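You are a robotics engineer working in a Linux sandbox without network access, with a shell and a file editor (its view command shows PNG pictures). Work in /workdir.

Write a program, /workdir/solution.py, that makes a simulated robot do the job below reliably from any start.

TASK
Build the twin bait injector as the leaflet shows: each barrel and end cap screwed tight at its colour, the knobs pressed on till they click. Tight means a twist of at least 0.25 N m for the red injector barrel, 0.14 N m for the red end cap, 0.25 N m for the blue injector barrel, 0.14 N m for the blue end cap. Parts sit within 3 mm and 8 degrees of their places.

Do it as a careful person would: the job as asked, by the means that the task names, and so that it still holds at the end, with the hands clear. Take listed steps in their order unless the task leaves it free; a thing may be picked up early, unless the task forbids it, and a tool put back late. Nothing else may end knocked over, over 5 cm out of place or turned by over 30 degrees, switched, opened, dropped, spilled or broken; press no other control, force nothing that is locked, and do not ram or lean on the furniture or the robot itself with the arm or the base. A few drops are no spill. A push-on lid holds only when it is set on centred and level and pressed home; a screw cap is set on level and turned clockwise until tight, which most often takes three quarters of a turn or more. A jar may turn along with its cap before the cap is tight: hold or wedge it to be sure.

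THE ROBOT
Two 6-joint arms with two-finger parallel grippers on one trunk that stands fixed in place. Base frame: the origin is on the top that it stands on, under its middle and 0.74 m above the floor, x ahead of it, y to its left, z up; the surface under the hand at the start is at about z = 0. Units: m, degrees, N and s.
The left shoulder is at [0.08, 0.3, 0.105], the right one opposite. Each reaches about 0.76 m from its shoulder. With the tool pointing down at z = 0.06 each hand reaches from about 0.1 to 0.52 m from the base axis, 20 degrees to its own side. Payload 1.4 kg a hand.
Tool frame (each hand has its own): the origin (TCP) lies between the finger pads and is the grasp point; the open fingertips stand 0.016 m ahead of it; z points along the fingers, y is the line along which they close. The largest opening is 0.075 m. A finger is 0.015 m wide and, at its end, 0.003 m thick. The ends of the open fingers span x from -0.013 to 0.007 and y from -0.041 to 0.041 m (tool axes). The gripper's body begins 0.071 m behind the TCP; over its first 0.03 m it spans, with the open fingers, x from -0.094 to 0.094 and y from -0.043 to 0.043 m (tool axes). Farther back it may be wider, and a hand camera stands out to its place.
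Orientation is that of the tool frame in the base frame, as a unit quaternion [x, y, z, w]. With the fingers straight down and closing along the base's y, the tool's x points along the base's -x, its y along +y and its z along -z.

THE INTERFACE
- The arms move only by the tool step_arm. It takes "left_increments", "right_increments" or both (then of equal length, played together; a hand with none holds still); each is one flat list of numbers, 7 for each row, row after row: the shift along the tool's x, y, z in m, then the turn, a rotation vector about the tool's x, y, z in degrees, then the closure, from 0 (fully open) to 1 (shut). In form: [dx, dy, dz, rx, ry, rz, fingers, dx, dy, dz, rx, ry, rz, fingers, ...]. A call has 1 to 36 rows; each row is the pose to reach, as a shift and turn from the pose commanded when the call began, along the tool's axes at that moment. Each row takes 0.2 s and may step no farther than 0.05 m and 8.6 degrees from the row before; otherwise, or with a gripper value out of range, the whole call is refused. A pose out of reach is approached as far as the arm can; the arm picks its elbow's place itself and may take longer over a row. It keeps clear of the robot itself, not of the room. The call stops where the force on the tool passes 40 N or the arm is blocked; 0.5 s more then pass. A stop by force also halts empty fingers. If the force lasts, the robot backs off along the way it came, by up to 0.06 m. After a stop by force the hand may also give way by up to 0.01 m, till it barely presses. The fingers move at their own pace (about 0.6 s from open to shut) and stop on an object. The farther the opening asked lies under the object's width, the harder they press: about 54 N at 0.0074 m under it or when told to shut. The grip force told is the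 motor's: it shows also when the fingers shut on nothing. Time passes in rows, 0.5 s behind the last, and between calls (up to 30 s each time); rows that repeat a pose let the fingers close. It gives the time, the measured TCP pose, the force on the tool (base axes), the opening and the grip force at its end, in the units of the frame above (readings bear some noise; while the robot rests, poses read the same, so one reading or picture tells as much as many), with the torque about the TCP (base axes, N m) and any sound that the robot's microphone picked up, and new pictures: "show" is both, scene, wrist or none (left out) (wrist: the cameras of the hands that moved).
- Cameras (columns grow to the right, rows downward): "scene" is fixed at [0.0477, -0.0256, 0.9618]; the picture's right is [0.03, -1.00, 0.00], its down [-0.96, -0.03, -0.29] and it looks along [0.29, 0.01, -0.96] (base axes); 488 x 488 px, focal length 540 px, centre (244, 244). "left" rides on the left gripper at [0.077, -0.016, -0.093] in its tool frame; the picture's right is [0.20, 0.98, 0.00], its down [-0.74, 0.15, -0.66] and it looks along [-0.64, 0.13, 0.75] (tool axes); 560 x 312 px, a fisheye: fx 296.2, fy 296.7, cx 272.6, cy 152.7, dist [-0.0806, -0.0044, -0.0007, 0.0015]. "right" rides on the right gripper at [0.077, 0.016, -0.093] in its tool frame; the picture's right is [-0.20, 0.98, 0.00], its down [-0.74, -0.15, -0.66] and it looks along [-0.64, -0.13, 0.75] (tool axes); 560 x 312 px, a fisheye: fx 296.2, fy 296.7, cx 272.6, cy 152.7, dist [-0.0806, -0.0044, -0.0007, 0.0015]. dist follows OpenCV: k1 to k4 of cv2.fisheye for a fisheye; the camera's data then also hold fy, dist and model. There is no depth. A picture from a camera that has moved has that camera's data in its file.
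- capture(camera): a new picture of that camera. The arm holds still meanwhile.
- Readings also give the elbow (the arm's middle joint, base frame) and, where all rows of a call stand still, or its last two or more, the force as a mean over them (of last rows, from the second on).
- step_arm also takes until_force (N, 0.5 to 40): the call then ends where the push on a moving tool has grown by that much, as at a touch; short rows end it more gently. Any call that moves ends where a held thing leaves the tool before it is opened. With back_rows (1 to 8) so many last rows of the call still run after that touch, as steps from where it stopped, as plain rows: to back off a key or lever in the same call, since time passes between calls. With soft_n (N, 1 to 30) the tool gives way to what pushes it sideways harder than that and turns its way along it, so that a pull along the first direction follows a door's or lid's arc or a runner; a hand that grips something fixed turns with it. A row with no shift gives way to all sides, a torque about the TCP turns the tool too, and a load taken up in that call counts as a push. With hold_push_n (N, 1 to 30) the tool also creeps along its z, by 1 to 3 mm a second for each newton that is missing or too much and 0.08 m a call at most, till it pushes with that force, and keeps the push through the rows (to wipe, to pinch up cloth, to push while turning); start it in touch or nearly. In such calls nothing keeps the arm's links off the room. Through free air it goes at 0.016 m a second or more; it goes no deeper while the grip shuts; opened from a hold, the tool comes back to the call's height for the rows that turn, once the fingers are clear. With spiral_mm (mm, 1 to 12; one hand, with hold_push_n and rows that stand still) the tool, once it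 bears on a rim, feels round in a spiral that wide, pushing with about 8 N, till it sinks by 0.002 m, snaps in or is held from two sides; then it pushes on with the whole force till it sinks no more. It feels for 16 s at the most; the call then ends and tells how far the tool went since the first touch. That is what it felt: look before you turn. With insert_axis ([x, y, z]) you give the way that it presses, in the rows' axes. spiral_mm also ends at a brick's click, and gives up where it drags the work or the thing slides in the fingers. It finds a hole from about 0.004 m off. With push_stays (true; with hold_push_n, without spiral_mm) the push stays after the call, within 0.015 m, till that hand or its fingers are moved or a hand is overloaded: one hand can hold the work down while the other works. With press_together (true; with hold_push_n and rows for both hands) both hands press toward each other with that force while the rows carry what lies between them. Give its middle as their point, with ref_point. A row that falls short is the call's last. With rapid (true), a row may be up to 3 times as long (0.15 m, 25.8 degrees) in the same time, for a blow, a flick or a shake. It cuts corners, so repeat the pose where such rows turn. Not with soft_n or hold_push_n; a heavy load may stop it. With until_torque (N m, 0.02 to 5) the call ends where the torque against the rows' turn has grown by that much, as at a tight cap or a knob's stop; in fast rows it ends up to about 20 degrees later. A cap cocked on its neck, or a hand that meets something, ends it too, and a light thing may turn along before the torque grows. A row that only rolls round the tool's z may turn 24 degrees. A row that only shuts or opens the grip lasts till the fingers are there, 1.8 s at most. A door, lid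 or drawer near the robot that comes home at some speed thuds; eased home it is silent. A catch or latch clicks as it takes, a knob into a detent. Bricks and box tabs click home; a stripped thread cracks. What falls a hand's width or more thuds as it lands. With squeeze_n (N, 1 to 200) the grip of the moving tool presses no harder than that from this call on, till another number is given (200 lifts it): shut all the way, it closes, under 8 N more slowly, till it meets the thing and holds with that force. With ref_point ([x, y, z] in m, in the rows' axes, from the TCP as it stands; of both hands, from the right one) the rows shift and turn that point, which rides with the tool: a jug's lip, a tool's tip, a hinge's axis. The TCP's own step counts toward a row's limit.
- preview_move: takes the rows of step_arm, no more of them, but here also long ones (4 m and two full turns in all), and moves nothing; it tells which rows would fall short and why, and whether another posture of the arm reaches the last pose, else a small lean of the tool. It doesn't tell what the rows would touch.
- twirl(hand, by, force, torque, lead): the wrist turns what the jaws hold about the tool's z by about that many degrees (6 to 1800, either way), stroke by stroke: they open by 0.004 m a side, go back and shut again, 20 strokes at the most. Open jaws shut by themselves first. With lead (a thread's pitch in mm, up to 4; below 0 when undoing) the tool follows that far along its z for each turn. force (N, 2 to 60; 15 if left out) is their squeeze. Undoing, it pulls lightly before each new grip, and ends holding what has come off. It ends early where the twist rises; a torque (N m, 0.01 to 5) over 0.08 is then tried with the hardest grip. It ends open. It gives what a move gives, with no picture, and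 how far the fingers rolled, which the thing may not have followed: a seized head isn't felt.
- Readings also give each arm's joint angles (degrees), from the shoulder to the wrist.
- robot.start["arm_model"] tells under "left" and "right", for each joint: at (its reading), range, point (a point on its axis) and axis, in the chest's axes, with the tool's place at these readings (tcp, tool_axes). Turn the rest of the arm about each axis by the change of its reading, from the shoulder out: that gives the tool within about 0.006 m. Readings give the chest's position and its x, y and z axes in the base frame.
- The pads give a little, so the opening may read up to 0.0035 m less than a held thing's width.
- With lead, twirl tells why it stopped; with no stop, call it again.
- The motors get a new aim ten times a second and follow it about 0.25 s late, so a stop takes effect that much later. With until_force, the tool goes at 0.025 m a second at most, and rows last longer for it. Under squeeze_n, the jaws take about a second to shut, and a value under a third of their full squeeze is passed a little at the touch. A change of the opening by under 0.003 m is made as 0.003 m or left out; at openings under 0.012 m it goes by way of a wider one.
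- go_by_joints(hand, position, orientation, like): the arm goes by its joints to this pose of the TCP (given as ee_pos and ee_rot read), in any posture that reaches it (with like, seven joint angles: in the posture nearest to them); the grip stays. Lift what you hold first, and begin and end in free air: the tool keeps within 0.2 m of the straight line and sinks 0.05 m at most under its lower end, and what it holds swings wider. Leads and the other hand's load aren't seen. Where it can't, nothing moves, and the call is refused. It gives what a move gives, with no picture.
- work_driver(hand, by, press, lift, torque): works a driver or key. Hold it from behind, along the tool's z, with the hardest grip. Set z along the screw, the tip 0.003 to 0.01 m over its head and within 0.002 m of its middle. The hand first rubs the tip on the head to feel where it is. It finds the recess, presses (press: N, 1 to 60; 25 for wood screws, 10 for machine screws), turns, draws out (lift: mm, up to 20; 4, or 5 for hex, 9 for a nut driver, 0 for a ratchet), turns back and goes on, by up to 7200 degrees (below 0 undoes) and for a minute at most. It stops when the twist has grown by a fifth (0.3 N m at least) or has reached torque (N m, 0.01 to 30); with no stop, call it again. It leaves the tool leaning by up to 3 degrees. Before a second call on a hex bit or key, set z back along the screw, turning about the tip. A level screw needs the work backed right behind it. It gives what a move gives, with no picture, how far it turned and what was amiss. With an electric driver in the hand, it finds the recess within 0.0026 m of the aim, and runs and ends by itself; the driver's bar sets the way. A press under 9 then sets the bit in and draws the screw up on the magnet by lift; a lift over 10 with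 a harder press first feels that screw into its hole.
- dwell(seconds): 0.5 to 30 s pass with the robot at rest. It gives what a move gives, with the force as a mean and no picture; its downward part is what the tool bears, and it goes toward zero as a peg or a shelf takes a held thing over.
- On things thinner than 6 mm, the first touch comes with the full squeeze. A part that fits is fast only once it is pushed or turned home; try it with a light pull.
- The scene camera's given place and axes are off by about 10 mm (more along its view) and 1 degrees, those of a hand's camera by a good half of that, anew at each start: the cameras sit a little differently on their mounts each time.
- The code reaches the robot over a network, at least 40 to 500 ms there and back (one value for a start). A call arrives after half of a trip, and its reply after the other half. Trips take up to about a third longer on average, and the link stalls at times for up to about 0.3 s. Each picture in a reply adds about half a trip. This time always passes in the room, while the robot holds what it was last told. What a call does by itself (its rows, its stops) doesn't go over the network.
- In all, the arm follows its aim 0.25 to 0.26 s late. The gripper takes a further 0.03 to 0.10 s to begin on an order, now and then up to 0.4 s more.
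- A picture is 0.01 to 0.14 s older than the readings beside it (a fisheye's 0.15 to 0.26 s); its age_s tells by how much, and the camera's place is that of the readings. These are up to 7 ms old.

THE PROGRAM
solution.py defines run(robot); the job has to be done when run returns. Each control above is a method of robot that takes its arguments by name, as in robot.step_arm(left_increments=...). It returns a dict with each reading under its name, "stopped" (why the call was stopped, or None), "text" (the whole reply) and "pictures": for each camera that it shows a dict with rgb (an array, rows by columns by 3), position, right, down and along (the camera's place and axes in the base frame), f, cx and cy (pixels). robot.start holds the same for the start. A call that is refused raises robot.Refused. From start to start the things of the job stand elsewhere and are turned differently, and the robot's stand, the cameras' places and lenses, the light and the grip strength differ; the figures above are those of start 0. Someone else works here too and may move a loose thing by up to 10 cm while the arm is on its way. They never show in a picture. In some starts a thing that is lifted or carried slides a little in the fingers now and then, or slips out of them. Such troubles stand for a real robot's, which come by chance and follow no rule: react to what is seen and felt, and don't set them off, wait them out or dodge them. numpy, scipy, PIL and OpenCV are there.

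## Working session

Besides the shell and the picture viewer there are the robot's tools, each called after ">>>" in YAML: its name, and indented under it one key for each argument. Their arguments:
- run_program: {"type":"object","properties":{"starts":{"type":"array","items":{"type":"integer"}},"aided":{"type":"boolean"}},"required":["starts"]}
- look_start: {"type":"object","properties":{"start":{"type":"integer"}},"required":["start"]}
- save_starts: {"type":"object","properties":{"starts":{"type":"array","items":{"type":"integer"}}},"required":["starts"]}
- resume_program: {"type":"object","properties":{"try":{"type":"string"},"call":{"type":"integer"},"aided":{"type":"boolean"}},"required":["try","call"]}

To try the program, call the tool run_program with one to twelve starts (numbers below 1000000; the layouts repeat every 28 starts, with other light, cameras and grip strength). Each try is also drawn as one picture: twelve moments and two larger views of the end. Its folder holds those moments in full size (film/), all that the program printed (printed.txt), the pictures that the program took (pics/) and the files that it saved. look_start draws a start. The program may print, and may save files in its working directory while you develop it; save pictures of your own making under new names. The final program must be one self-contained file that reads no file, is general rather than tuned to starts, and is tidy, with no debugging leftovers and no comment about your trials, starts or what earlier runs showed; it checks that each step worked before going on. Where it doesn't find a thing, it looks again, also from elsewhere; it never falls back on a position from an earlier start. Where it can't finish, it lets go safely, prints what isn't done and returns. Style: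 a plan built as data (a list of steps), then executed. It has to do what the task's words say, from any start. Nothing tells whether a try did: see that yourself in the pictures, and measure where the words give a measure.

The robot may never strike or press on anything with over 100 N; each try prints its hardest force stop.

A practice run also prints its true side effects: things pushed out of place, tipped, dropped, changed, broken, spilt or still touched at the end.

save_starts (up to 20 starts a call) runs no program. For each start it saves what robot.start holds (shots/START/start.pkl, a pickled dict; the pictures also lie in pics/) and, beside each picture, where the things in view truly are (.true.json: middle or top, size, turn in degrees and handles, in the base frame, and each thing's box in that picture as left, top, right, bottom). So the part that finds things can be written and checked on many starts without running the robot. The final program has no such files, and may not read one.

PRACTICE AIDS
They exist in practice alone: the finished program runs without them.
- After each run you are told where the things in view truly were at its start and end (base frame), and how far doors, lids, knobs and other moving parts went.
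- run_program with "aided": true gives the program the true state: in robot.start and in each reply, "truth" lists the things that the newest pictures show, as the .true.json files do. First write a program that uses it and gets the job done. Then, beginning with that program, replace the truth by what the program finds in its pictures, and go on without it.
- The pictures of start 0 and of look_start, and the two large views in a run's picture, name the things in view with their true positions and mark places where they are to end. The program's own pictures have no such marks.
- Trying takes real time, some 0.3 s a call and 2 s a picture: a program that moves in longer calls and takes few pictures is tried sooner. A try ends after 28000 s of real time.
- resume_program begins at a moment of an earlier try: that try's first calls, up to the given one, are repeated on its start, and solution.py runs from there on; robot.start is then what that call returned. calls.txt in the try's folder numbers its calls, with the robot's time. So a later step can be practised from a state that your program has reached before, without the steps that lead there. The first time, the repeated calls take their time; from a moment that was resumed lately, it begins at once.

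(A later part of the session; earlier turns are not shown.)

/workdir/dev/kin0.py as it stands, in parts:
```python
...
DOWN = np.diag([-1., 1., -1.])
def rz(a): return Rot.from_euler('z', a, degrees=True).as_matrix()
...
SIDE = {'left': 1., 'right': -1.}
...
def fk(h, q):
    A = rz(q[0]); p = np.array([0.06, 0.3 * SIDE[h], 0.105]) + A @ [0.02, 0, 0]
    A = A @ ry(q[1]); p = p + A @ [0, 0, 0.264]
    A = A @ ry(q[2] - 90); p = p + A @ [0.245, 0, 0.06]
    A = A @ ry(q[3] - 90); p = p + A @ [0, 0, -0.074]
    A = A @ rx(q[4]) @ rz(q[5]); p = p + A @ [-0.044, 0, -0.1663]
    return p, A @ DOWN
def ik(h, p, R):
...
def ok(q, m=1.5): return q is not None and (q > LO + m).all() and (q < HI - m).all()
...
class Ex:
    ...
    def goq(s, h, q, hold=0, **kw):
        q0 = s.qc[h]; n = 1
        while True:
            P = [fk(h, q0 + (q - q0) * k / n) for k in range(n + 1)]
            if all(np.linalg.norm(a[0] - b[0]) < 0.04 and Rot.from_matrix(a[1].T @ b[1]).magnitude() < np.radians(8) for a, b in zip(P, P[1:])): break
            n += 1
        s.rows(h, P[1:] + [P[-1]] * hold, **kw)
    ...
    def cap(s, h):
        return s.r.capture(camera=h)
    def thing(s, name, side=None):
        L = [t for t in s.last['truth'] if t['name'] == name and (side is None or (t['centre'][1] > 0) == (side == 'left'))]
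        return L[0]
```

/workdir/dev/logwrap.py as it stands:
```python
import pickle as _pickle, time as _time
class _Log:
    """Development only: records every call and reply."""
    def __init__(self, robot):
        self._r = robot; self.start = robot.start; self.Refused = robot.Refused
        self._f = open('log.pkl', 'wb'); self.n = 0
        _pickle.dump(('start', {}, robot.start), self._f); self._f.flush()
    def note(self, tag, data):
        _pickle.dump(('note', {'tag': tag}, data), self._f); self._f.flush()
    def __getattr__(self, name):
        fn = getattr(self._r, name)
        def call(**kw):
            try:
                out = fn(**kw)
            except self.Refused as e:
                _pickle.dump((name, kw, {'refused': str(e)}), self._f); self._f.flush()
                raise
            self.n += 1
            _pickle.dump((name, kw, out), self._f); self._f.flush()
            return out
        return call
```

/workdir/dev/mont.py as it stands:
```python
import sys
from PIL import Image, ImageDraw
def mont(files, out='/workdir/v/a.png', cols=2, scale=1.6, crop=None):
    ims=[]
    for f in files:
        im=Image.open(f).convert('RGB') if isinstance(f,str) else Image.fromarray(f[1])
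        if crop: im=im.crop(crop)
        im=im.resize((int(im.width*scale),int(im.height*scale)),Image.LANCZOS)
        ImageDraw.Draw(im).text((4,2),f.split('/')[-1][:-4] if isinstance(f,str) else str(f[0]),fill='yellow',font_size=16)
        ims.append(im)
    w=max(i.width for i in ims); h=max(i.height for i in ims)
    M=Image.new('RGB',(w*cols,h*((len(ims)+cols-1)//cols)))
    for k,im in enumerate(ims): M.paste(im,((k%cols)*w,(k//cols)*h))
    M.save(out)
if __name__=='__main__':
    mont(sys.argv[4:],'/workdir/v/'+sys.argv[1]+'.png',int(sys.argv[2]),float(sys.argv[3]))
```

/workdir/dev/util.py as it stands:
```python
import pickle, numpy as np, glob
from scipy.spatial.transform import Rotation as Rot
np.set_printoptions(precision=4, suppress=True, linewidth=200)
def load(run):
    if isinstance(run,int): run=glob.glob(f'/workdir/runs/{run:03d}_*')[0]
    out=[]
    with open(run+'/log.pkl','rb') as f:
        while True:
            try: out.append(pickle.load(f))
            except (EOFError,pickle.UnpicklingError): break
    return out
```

```bash
cd /workdir; head -68 runs/005_start24/printed.txt | cut -c1-200;  P=($(ls runs/005_start24/pics/*.png | grep -v 000_ | grep right)); python3 dev/mont.py a 2 1.5 ${P[@]}; P=($(ls runs/005_start24/pics/*.png | grep -v 000_ | grep scene)); python3 dev/mont.py b 2 1.5 ${P[@]:0:2}
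```

```text
[-0.5281 24.8919 76.0889 79.2406 -0.6901  0.756 ] [-0.5 24.8 76.2 79.2 -0.7  0.8]
[ 0.5679 25.4658 73.5225 81.6889  0.8109 -0.9068] [ 0.6 25.4 73.7 81.6  0.8 -0.9]
time: 4.5
left_ee_pos: [0.3994, 0.1756, 0.1969]
left_ee_rot: [0.171, 0.972, -0.031, 0.159]
left_force: [-0.2, -1.0, 1.1]
left_ft_torque: [0.08, 0.02, 0.0]
left_gripper_width: 0.0749
left_grasp_force: 0.0
left_joint angles: [19.9, 14.5, 0.0, 71.3, 75.5, 89.6, 0.0]
left_elbow: [0.1408, 0.271, 0.3612]
right_ee_pos: [0.417, -0.2954, 0.2235]
right_ee_rot: [0.002, 0.98, 0.008, 0.201]
right_force: [1.4, 1.1, -0.1]
right_ft_torque: [0.06, 0.03, -0.01]
right_gripper_width: 0.0749
right_grasp_force: 0.1
right_joint angles: [0.3, 11.0, 0.0, 70.1, 75.8, 89.3, 0.6]
right_elbow: [0.1298, -0.2999, 0.3638]
chest position: [0.0, 0.0, 0.105]
chest axes: [[1.0, 0.0, 0.0], [0.0, 1.0, 0.0], [0.0, 0.0, 1.0]]
sync [ 0.0321 -0.3994 -0.8958  0.6553 -0.3332  0.0672]
dwell [-0.0118 -0.476  -0.6997  0.5194 -0.4487  0.0157]
dwell [-0.046  -0.4796 -0.5792  0.4219 -0.3264  0.0298]
dwell [-0.0516 -0.5261 -0.4483  0.3376 -0.3246  0.0351]
1 [0.25 0.25 0.25 0.25 0.25 0.25] [-0.22 -0.69 -0.78  0.19 -0.6  -0.18] [-0.4, -0.7, 1.5] [0.0, 0.02, -0.03] 13.8
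1 [0.5 0.5 0.5 0.5 0.5 0.5] [-0.34 -0.96 -0.61 -0.08 -0.71 -0.45] [-0.1, -0.5, 1.7] [-0.04, 0.02, -0.04] 14.8
1 [0.75 0.75 0.75 0.75 0.75 0.75] [-0.42 -0.71 -0.89 -0.25 -0.57 -0.45] [0.2, -0.8, 2.2] [-0.02, 0.01, -0.03] 15.7
1 [1. 1. 1. 1. 1. 1.] [-0.43 -0.93 -0.87 -0.53 -0.52 -0.51] [-0.6, 0.0, 2.0] [-0.05, -0.03, -0.02] 16.7
1 [1.25 1.25 1.25 1.25 1.25 1.25] [-0.23 -0.78 -1.05 -0.74 -0.67 -0.62] [-0.3, 0.3, 1.6] [-0.03, -0.03, -0.08] 17.7
1 [1.5 1.5 1.5 1.5 1.5 1.5] [-0.46 -0.98 -0.89 -0.78 -0.4  -0.48] [-0.3, 0.1, 0.7] [0.0, -0.02, -0.07] 18.8
1 [1.75 1.75 1.75 1.75 1.75 1.75] [-0.27 -0.91 -1.02 -0.66 -0.7  -0.44] [0.2, -1.1, 1.9] [-0.03, -0.02, -0.07] 19.8
1 [2. 2. 2. 2. 2. 2.] [-0.12 -0.87 -0.81 -0.57 -0.82 -0.6 ] [-0.9, -0.3, 1.3] [-0.04, 0.01, -0.04] 21.0
1 [2.25 2.25 2.25 2.25 2.25 2.25] [-0.25 -0.98 -0.76 -0.75 -0.79 -0.53] [0.2, -1.4, 1.6] [-0.01, -0.08, -0.04] 22.0
1 [2.5 2.5 2.5 2.5 2.5 2.5] [-0.24 -1.07 -0.65 -0.9  -0.79 -0.47] [-0.9, -0.1, 0.7] [-0.05, -0.04, -0.04] 22.9
1 [2.75 2.75 2.75 2.75 2.75 2.75] [-0.27 -1.04 -0.74 -0.84 -0.83 -0.59] [-0.2, -0.2, 1.6] [-0.05, -0.03, -0.03] 24.0
1 [3. 3. 3. 3. 3. 3.] [-0.29 -0.88 -0.77 -0.72 -0.66 -0.49] [0.3, 0.0, 0.6] [-0.05, -0.05, -0.06] 24.9
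-1 [2.75 2.75 2.75 2.75 2.75 2.75] [-0.11 -0.68 -0.42 -0.5  -0.41 -0.28] [-0.7, 0.6, 0.2] [-0.03, -0.06, -0.01] 25.9
-1 [2.5 2.5 2.5 2.5 2.5 2.5] [ 0.04 -0.47 -0.2  -0.21 -0.26 -0.04] [-2.5, 0.7, -1.4] [-0.04, -0.03, -0.02] 26.8
-1 [2.25 2.25 2.25 2.25 2.25 2.25] [ 0.14 -0.18 -0.02  0.07  0.01  0.23] [-0.6, 0.5, -0.2] [-0.02, 0.05, 0.02] 27.8
-1 [2. 2. 2. 2. 2. 2.] [ 0.34 -0.07  0.39  0.16  0.16  0.42] [-0.4, 0.8, -0.5] [0.04, 0.01, 0.03] 28.7
-1 [1.75 1.75 1.75 1.75 1.75 1.75] [0.39 0.27 0.52 0.45 0.43 0.64] [-2.5, 1.5, -3.0] [0.01, 0.04, 0.03] 29.7
-1 [1.5 1.5 1.5 1.5 1.5 1.5] [0.43 0.43 0.66 0.65 0.59 0.51] [0.2, 0.4, -1.6] [0.03, -0.01, 0.05] 30.6
-1 [1.25 1.25 1.25 1.25 1.25 1.25] [0.33 0.81 0.68 0.99 0.75 0.66] [-1.4, 1.0, -1.8] [0.04, 0.01, 0.03] 31.6
-1 [1. 1. 1. 1. 1. 1.] [0.27 0.89 0.71 1.12 0.86 0.63] [-0.2, 0.7, -1.7] [0.02, 0.05, 0.05] 32.5
-1 [0.75 0.75 0.75 0.75 0.75 0.75] [0.31 1.16 0.7  1.08 0.72 0.54] [-0.7, -0.8, -1.3] [0.05, 0.02, 0.04] 33.5
-1 [0.5 0.5 0.5 0.5 0.5 0.5] [0.33 1.32 0.77 0.96 0.64 0.7 ] [0.3, -0.1, -0.4] [0.04, 0.03, 0.06] 34.6
-1 [0.25 0.25 0.25 0.25 0.25 0.25] [0.3  1.46 0.84 1.12 0.73 0.77] [0.0, 0.5, -1.6] [0.08, 0.01, 0.04] 35.5
-1 [-0. -0.  0. -0.  0.  0.] [0.28 1.26 1.03 0.9  0.81 0.8 ] [0.8, 0.8, -1.4] [0.07, 0.02, 0.04] 36.5
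1 [0.25 0.25 0.25 0.25 0.25 0.25] [0.14 0.99 0.75 0.57 0.46 0.57] [0.6, 0.2, -1.7] [0.06, 0.07, 0.01] 37.5
1 [0.5 0.5 0.5 0.5 0.5 0.5] [-0.14  0.77  0.45  0.35  0.33  0.34] [0.4, 0.5, -1.3] [-0.02, 0.01, 0.0] 38.4
1 [0.75 0.75 0.75 0.75 0.75 0.75] [-0.22  0.5   0.3   0.04  0.05  0.05] [1.7, -0.3, 1.1] [0.03, 0.04, 0.05] 39.4
1 [1. 1. 1. 1. 1. 1.] [-0.38  0.23  0.11 -0.25 -0.21 -0.18] [0.4, -0.8, -0.4] [-0.03, -0.03, -0.01] 40.3
1 [1.25 1.25 1.25 1.25 1.25 1.25] [-0.26  0.02 -0.2  -0.49 -0.52 -0.55] [-1.1, 0.2, -1.8] [-0.03, -0.02, -0.07] 41.3
1 [1.5 1.5 1.5 1.5 1.5 1.5] [-0.46 -0.11 -0.6  -0.56 -0.53 -0.52] [0.0, -0.3, 0.3] [-0.03, -0.02, -0.08] 42.3
1 [1.75 1.75 1.75 1.75 1.75 1.75] [-0.26 -0.38 -0.77 -0.84 -0.7  -0.54] [1.2, -0.4, 1.3] [-0.05, -0.02, -0.07] 43.2
1 [2. 2. 2. 2. 2. 2.] [-0.36 -0.51 -0.83 -0.66 -0.71 -0.48] [0.2, 0.0, 1.5] [-0.01, -0.03, -0.04] 44.4
1 [2.25 2.25 2.25 2.25 2.25 2.25] [-0.41 -0.87 -0.82 -0.53 -0.58 -0.5 ] [-1.7, -0.5, 0.3] [-0.05, -0.05, -0.03] 45.4
1 [2.5 2.5 2.5 2.5 2.5 2.5] [-0.22 -0.71 -1.13 -0.54 -0.73 -0.6 ] [-0.4, -0.9, 1.8] [-0.06, -0.03, -0.09] 46.3
1 [2.75 2.75 2.75 2.75 2.75 2.75] [-0.45 -0.89 -1.15 -0.54 -0.57 -0.44] [-0.5, -1.2, 0.8] [-0.02, -0.04, -0.03] 47.2
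1 [3. 3. 3. 3. 3. 3.] [-0.54 -0.94 -0.8  -0.59 -0.5  -0.26] [1.7, -0.5, 0.7] [-0.02, -0.02, -0.05] 48.2
dwell [-0.45 -0.9  -0.63 -0.59 -0.56 -0.34]
dwell [-0.38 -0.88 -0.53 -0.58 -0.58 -0.29]
dwell [-0.33 -0.85 -0.5  -0.53 -0.61 -0.33]
dwell [-0.28 -0.81 -0.45 -0.52 -0.64 -0.38]
[ -0.81  -6.68 -10.34 -10.74   2.01   3.6 ] [ 0.32  0.67  0.68  1.44 -0.84 -0.72] [0.9, 0.8, -2.4]
[ -0.49   7.36   8.04  14.7    0.04 -14.56] [ 0.37 -0.79 -1.2  -1.04 -0.51  1.38] [0.0, 0.5, 1.1]
[  4.01 -11.13   2.98 -12.15   0.76   8.62] [-0.28  1.06 -1.    1.78 -0.79 -1.24] [3.5, -1.2, 3.0]
```

View /workdir/v/a.png

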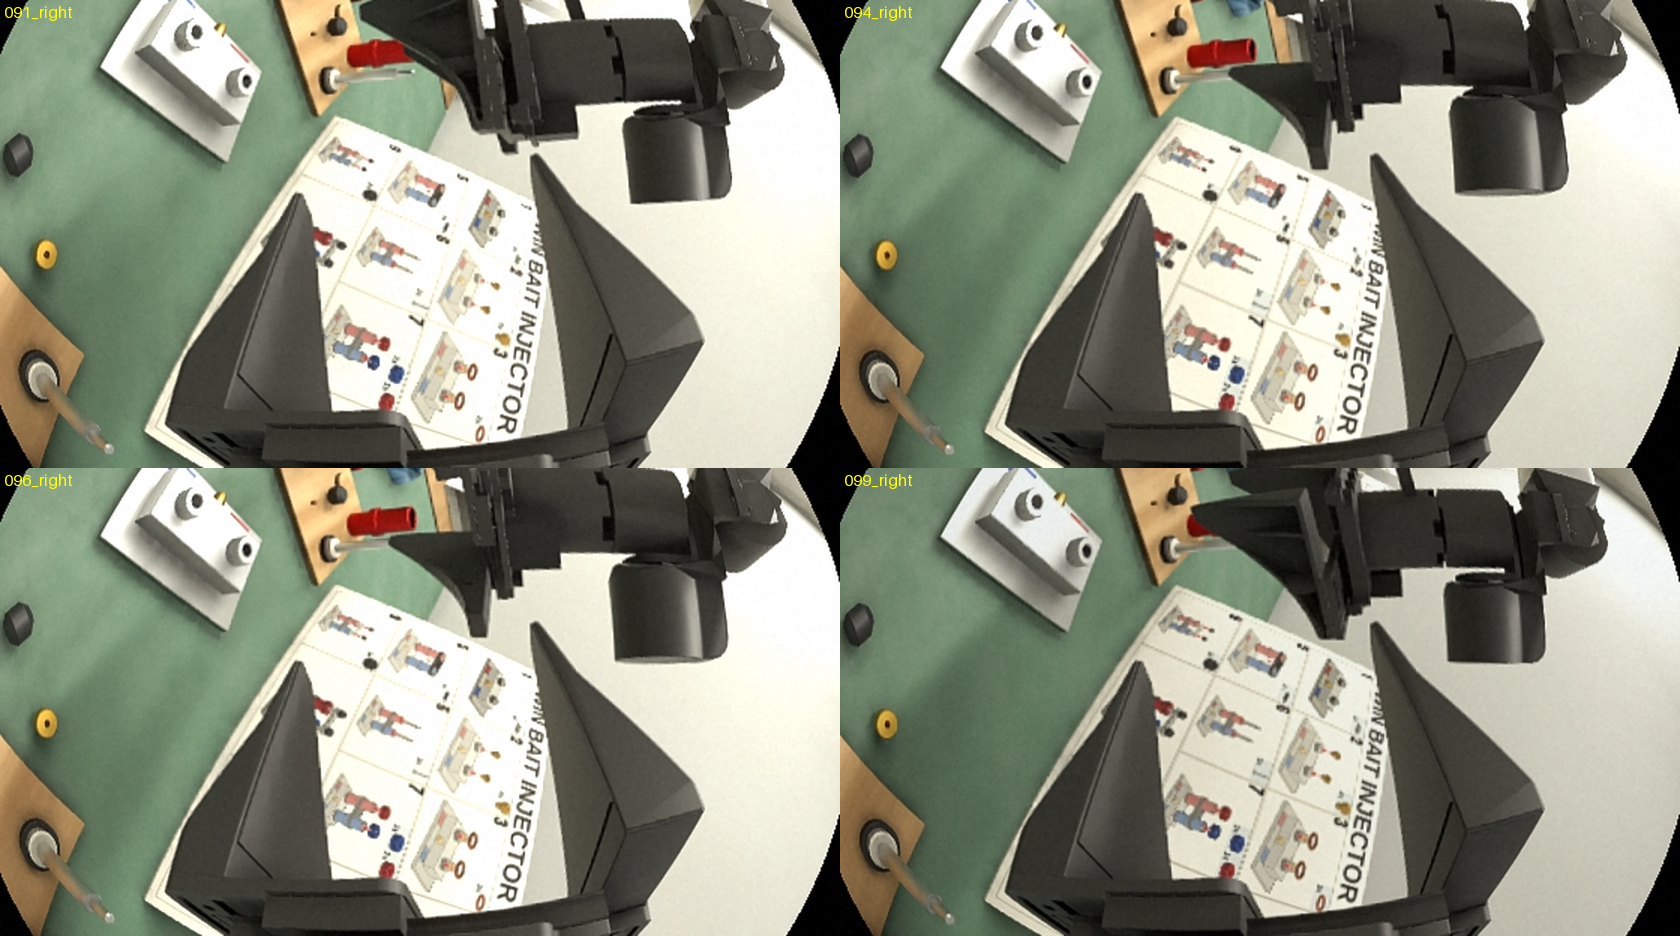

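```bash
cd /workdir; cat >> dev/kin0.py <<'E'
CAMP = {'left': np.array([0.0776, -0.016, -0.0939]), 'right': np.array([0.0776, 0.0156, -0.0939])}
def camR(h):
    s = SIDE[h]; r = np.array([0.2023 * s, 0.9793, 0]); a = np.array([-0.6433, 0.1328 * s, 0.754])
    return np.array([r, np.cross(a, r), a]).T
GPTS = np.array([[x, y, z] for x, z in [(0, .016), (-.094, -.06), (.015, -.06), (.095, -.094), (-.09, -.2), (0, -.2)] for y in (-.045, .045)])
def views(h, c, n, rng, dist=(0.13, 0.33), zmin=0.14, near=None):
    out = []
    while len(out) < n:
        R = Rot.from_rotvec(np.r_[rng.normal(0, 0.55, 2), 0]).as_matrix() @ rz(rng.uniform(-170, 170)) @ DOWN
        d = np.array([rng.uniform(-0.3, 0.3), rng.uniform(-0.35, -0.12), 1.]); d /= np.linalg.norm(d)
        ray = R @ camR(h) @ d
        if ray[2] > -0.45: continue
        p = c - ray * rng.uniform(*dist) - R @ CAMP[h]
        q = ik(h, p, R)
        if not ok(q, 4): continue
        G = GPTS @ R.T + p
        low = G[:, 2] < zmin
        if (low & ((np.hypot(*(G[:, :2] - c[:2]).T) > 0.1) | (G[:, 2] < 0.075))).any() or G[:, 0].max() > 0.5 or G[:, 0].min() < 0.17 or (G[:, 1] * SIDE[h]).min() < -0.2: continue
        out.append(q)
    return out
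PARK = {h: np.array([20 * SIDE[h], 0, 85, 60, 0, 0.]) for h in SIDE}
E
cat > dev/e3.py <<'E'
def run(robot):
    robot = _Log(robot); e = Ex(robot)
    rng = np.random.default_rng(int(e.thing('blending block')['centre'][0] * 1000))
    c = np.array(e.thing('blending block')['centre'])
    for h in SIDE:
        q = e.qc[h].copy(); q[1:4] = PARK[h][1:4]
        e.goq(h, q); e.goq(h, PARK[h])
    for h in SIDE:
        V = views(h, c, 24, rng)
        q = e.qc[h]
        while V:
            k = int(np.argmin([np.abs(v - q).max() for v in V])); q = V.pop(k)
            if min((GPTS @ R.T + p)[:, 2].min() for p, R in [fk(h, e.qc[h] + (q - e.qc[h]) * t) for t in np.linspace(.1, .9, 9)]) < 0.14:
                m = (q + e.qc[h]) / 2; m[1:4] = [0, 80, 65]
                e.goq(h, m)
            e.goq(h, q, hold=2); e.cap(h)
        m = e.qc[h].copy(); m[1:4] = [0, 80, 65]; e.goq(h, m)
        e.goq(h, PARK[h])
        for g in (0.3, 0.6, 0.8, 1.0, 0.):
            e.goq(h, e.qc[h], g=g, hold=2); e.cap(h)
E
cat dev/logwrap.py dev/kin0.py dev/e3.py > solution.py
```

```text
(no output)
```

>>> run_program:
  starts: [24,11,16]
  aided: true

```text
start 24: the program ran to its end; ended at 236 s after 167 calls; force stops 0; side effects: none; picture: runs/006_start24/film.png
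truly, at the start (base frame, m): blending block middle [0.288, 0.044, 0.024], turned -152.0 degrees; nozzle insert middle [0.24, 0.371, 0.01], turned -84.0 degrees; seal ring middle [0.274, 0.301, 0.023], turned -90.0 degrees; plunger rod middle [0.397, 0.225, 0.067], turned -90.0 degrees; barrel brace middle [0.217, 0.264, 0.024], turned -90.0 degrees; nozzle insert middle [0.31, -0.145, 0.01], turned 46.0 degrees; seal ring middle [0.236, -0.294, 0.023], turned -86.0 degrees; plunger rod middle [0.354, -0.21, 0.067], turned -86.0 degrees; link bar middle [0.177, -0.259, 0.024], turned -86.0 degrees; red injector barrel middle [0.397, 0.301, 0.055], turned -90.0 degrees; red end cap middle [0.313, 0.367, 0.008], turned 126.0 degrees; push knob middle [0.342, 0.266, 0.023], turned 98.0 degrees; blue injector barrel middle [0.38, -0.304, 0.031], turned -167.0 degrees; blue end cap middle [0.312, -0.34, 0.015], turned -160.0 degrees; push knob middle [0.249, -0.124, 0.012], turned 174.0 degrees; injector parts board middle [0.309, 0.263, 0.012], turned -90.0 degrees
truly, at the end (base frame, m): blending block middle [0.288, 0.044, 0.024], turned -152.0 degrees; nozzle insert middle [0.24, 0.371, 0.01], turned -84.0 degrees; seal ring middle [0.274, 0.301, 0.023], turned -90.0 degrees; plunger rod middle [0.397, 0.225, 0.067], turned -90.0 degrees; barrel brace middle [0.217, 0.264, 0.024], turned -90.0 degrees; nozzle insert middle [0.31, -0.145, 0.01], turned 46.0 degrees; seal ring middle [0.236, -0.294, 0.023], turned -86.0 degrees; plunger rod middle [0.354, -0.21, 0.067], turned -86.0 degrees; link bar middle [0.177, -0.259, 0.024], turned -86.0 degrees; red injector barrel middle [0.397, 0.301, 0.055], turned -90.0 degrees; red end cap middle [0.313, 0.367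, 0.008], turned 126.0 degrees; push knob middle [0.342, 0.266, 0.023], turned 98.0 degrees; blue injector barrel middle [0.38, -0.304, 0.031], turned -167.0 degrees; blue end cap middle [0.312, -0.34, 0.015], turned -160.0 degrees; push knob middle [0.249, -0.124, 0.012], turned 174.0 degrees; blue t-shirt middle [0.304, 0.537, 0.03], its own corners (two of the hem, then the upper outer ends) [[0.338, 0.65, 0.003], [0.246, 0.542, 0.002], [0.261, 0.528, 0.014], [0.379, 0.576, 0.001]], the middle of its top edge [0.275, 0.474, 0.005], 19% lying open

start 11: the program ran to its end; ended at 275 s after 162 calls; force stops 0; side effects: none; picture: runs/006_start11/film.png
truly, at the start (base frame, m): blending block middle [0.294, 0.01, 0.024], turned -134.0 degrees; nozzle insert middle [0.461, 0.17, 0.01], turned 137.0 degrees; seal ring middle [0.326, 0.282, 0.023], turned -83.0 degrees; plunger rod middle [0.457, 0.222, 0.067], turned -83.0 degrees; barrel brace middle [0.274, 0.238, 0.024], turned -83.0 degrees; nozzle insert middle [0.306, -0.382, 0.01], turned 121.0 degrees; seal ring middle [0.347, -0.296, 0.023], turned -96.0 degrees; plunger rod middle [0.477, -0.233, 0.067], turned -96.0 degrees; link bar middle [0.294, -0.253, 0.024], turned -96.0 degrees; red injector barrel middle [0.572, 0.316, 0.019], turned -166.0 degrees; red end cap middle [0.386, 0.29, 0.02], turned -83.0 degrees; push knob middle [0.363, 0.132, 0.011], turned -5.0 degrees; blue injector barrel middle [0.469, -0.308, 0.055], turned -96.0 degrees; blue end cap middle [0.408, -0.302, 0.02], turned -96.0 degrees; push knob middle [0.408, -0.19, 0.023], turned 82.0 degrees; injector parts board middle [0.365, 0.249, 0.012], turned -83.0 degrees
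truly, at the end (base frame, m): blending block middle [0.294, 0.01, 0.024], turned -134.0 degrees; nozzle insert middle [0.461, 0.17, 0.01], turned 137.0 degrees; seal ring middle [0.326, 0.282, 0.023], turned -83.0 degrees; plunger rod middle [0.457, 0.222, 0.067], turned -83.0 degrees; barrel brace middle [0.274, 0.238, 0.024], turned -83.0 degrees; nozzle insert middle [0.306, -0.382, 0.01], turned 121.0 degrees; seal ring middle [0.347, -0.296, 0.023], turned -96.0 degrees; plunger rod middle [0.477, -0.233, 0.067], turned -96.0 degrees; link bar middle [0.294, -0.253, 0.024], turned -96.0 degrees; red injector barrel middle [0.572, 0.316, 0.019], turned -166.0 degrees; red end cap middle [0.386, 0.29, 0.02], turned -83.0 degrees; push knob middle [0.363, 0.132, 0.011], turned -5.0 degrees; blue injector barrel middle [0.469, -0.308, 0.055], turned -96.0 degrees; blue end cap middle [0.408, -0.302, 0.02], turned -96.0 degrees; blue t-shirt middle [0.354, 0.487, 0.03], its own corners (two of the hem, then the upper outer ends) [[0.388, 0.6, 0.003], [0.296, 0.492, 0.002], [0.311, 0.478, 0.014], [0.429, 0.526, 0.001]], the middle of its top edge [0.325, 0.424, 0.005], 19% lying open; injector parts board middle [0.385, -0.262, 0.012], turned -96.0 degrees

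start 16: the program ran to its end; ended at 212 s after 166 calls; force stops 0; side effects: none; picture: runs/006_start16/film.png
truly, at the start (base frame, m): blending block middle [0.372, -0.013, 0.024], turned -176.0 degrees; nozzle insert middle [0.324, 0.237, 0.022], turned -45.0 degrees; seal ring middle [0.326, 0.28, 0.023], turned -91.0 degrees; plunger rod middle [0.448, 0.203, 0.067], turned -91.0 degrees; barrel brace middle [0.269, 0.243, 0.024], turned -91.0 degrees; nozzle insert middle [0.367, -0.383, 0.01], turned -40.0 degrees; seal ring middle [0.343, -0.292, 0.023], turned -98.0 degrees; plunger rod middle [0.475, -0.233, 0.067], turned -98.0 degrees; link bar middle [0.291, -0.246, 0.024], turned -98.0 degrees; red injector barrel middle [0.449, 0.279, 0.055], turned -91.0 degrees; red end cap middle [0.387, 0.28, 0.02], turned -91.0 degrees; push knob middle [0.291, 0.126, 0.011], turned 102.0 degrees; blue injector barrel middle [0.478, -0.349, 0.03], turned -124.0 degrees; blue end cap middle [0.312, -0.347, 0.008], turned 17.0 degrees; push knob middle [0.425, -0.144, 0.011], turned -114.0 degrees; injector parts board middle [0.383, -0.259, 0.012], turned -98.0 degrees
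truly, at the end (base frame, m): blending block middle [0.372, -0.013, 0.024], turned -176.0 degrees; nozzle insert middle [0.324, 0.237, 0.022], turned -45.0 degrees; seal ring middle [0.326, 0.28, 0.023], turned -91.0 degrees; plunger rod middle [0.448, 0.203, 0.067], turned -91.0 degrees; barrel brace middle [0.269, 0.243, 0.024], turned -91.0 degrees; nozzle insert middle [0.367, -0.383, 0.01], turned -40.0 degrees; seal ring middle [0.343, -0.292, 0.023], turned -98.0 degrees; plunger rod middle [0.475, -0.233, 0.067], turned -98.0 degrees; link bar middle [0.291, -0.246, 0.024], turned -98.0 degrees; red injector barrel middle [0.449, 0.279, 0.055], turned -91.0 degrees; red end cap middle [0.387, 0.28, 0.02], turned -91.0 degrees; push knob middle [0.291, 0.126, 0.011], turned 102.0 degrees; blue injector barrel middle [0.478, -0.349, 0.03], turned -124.0 degrees; blue end cap middle [0.312, -0.347, 0.008], turned 17.0 degrees; push knob middle [0.425, -0.144, 0.011], turned -114.0 degrees; blue t-shirt middle [0.354, 0.487, 0.03], its own corners (two of the hem, then the upper outer ends) [[0.388, 0.6, 0.003], [0.296, 0.492, 0.002], [0.311, 0.478, 0.014], [0.429, 0.526, 0.001]], the middle of its top edge [0.325, 0.424, 0.005], 19% lying open
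```

```bash
cd /workdir; ls -la --time-style=full-iso runs/006*/{solution.py,log.pkl}; P=($(ls runs/006_start24/pics/*.png | grep -v 000_ )); python3 dev/mont.py a 4 0.85 ${P[@]:0:14} ${P[@]:24:5} ${P[@]:30:1}
```

```text
-rw-r--r-- 1 agent agent 32841122 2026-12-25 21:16:41.904803814 +0000 runs/006_start11/log.pkl
-rw-r--r-- 1 agent agent     7213 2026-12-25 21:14:19.722052202 +0000 runs/006_start11/solution.py
-rw-r--r-- 1 agent agent 32855755 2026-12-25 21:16:27.048804481 +0000 runs/006_start16/log.pkl
-rw-r--r-- 1 agent agent     7213 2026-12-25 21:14:20.731472616 +0000 runs/006_start16/solution.py
-rw-r--r-- 1 agent agent 32855287 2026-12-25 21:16:32.448804238 +0000 runs/006_start24/log.pkl
-rw-r--r-- 1 agent agent     7213 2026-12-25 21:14:20.513279020 +0000 runs/006_start24/solution.py
```

View /workdir/v/a.png

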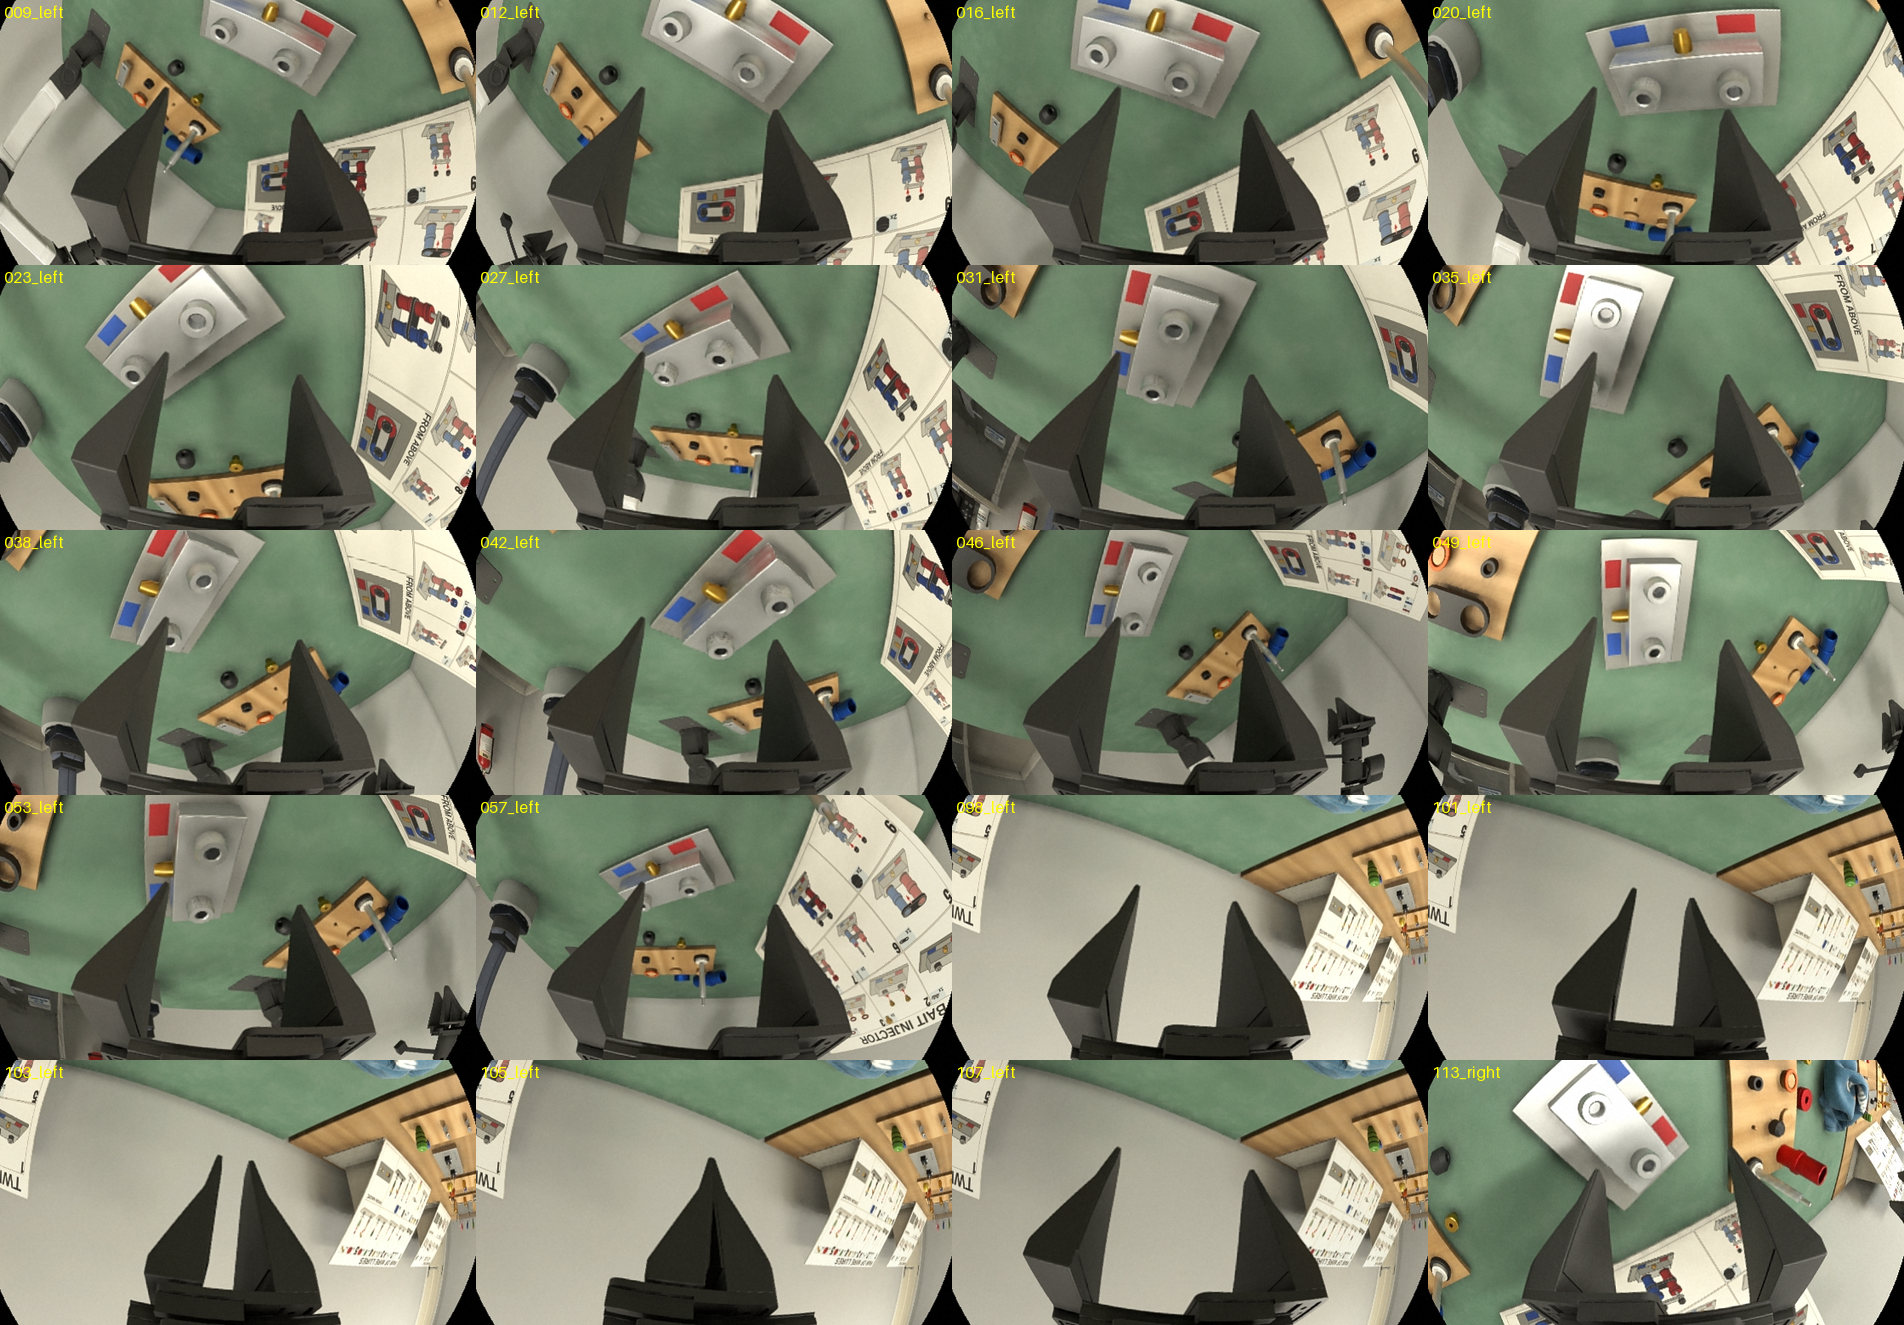

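```bash
cd /workdir; cat > dev/vis0.py <<'E'
import sys; sys.path.insert(0,'/workdir/dev')
from util import *
exec(open('/workdir/dev/kin0.py').read())
import cv2
from mont import mont
KD = np.array([-0.0806, -0.0044, -0.0007, 0.0015]); KK=np.array([296.2,296.7,272.6,152.7])
def proj(X, K=KK, D=KD):
    r = np.hypot(X[..., 0], X[..., 1]) + 1e-12; t = np.arctan2(r, X[..., 2]); t2=t*t
    d = t * (1 + t2*(D[0] + t2*(D[1] + t2*(D[2] + t2*D[3])))) / r
    return np.stack([K[0]*X[..., 0]*d + K[2], K[1]*X[..., 1]*d + K[3]], -1)
def rays(uv, K=KK, D=KD):
    uv=np.asarray(uv,float); x=(uv[...,0]-K[2])/K[0]; y=(uv[...,1]-K[3])/K[1]; d=np.hypot(x,y)+1e-12; t=d.copy()
    for _ in range(12):
        t2=t*t; t=d/(1 + t2*(D[0] + t2*(D[1] + t2*(D[2] + t2*D[3]))))
    return np.stack([x/d*np.sin(t),y/d*np.sin(t),np.cos(t)],-1)
def T(R,p):
    M=np.eye(4);M[:3,:3]=R;M[:3,3]=p;return M
def tr(M,X): return X@M[:3,:3].T+M[:3,3]
inv=np.linalg.inv
def se3(v): return T(Rot.from_rotvec(v[3:6]).as_matrix(),v[:3])
def camT(c):
    R=np.array([c['right'],c['down'],c['along']]).T; u,_,v=np.linalg.svd(R); return T(u@v,c['position'])
def pics(run):
    L=load(run); out=[]; last=None; qc={}; qprev={}
    for n,kw,o in L:
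        if n=='note' and kw['tag']=='qc': qprev[o[0]]=qc.get(o[0]); qc[o[0]]=o[1]
        elif 'left_ee_pos' in o: last=o
        if n=='capture':
            h=kw['camera']; c=o['pictures'][h]
            out.append(dict(h=h,rgb=c['rgb'],T=camT(c),last=last,qc=qc.get(h),qprev=qprev.get(h),truth=o.get('truth')))
    return out,L[0][2]
def draw(rgb,uvs,s=3,cols=[(255,0,255),(0,255,255),(255,255,0),(0,255,0)]):
    im=cv2.resize(rgb,None,fx=s,fy=s,interpolation=cv2.INTER_CUBIC)
    for uv,c in zip(uvs,cols):
        for u,v in uv:
            if -50<u<700 and -50<v<600: cv2.circle(im,(int(((u+.5)*s-.5)*8),int(((v+.5)*s-.5)*8)),8,c,-1,cv2.LINE_AA,3)
    return im
E
cat > /tmp/a.py <<'E'
exec(open('/workdir/dev/vis0.py').read())
P,st=pics('/workdir/runs/006_start24')
b=st['truth'][0]; B=T(rz(b['yaw']),b['centre'][:2]+[0])
def seg(a,b,n=20): return np.linspace(a,b,n)
def rect(x0,x1,y0,y1,z):
    c=[[x0,y0,z],[x1,y0,z],[x1,y1,z],[x0,y1,z]]; return np.concatenate([seg(c[i],c[(i+1)%4]) for i in range(4)])
def circ(x,y,z,r,n=24):
    a=np.arange(n)*2*np.pi/n; return np.c_[x+r*np.cos(a),y+r*np.sin(a),np.full(n,z)]
M=np.concatenate([rect(-80,80,-50,50,6),rect(-57,57,-22,22,36),circ(34,0,48,12),circ(-34,0,48,12),rect(-55,-25,-45,-28,6)])/1000
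ims=[]
for i in (3,11,30,36):
    p=P[i]; ims.append((i,draw(p['rgb'],[proj(tr(inv(p['T'])@B,M))],3)[:560,300:1280]))
mont(ims,cols=2,scale=1)
E
python3 /tmp/a.py
```

```text
(no output)
```

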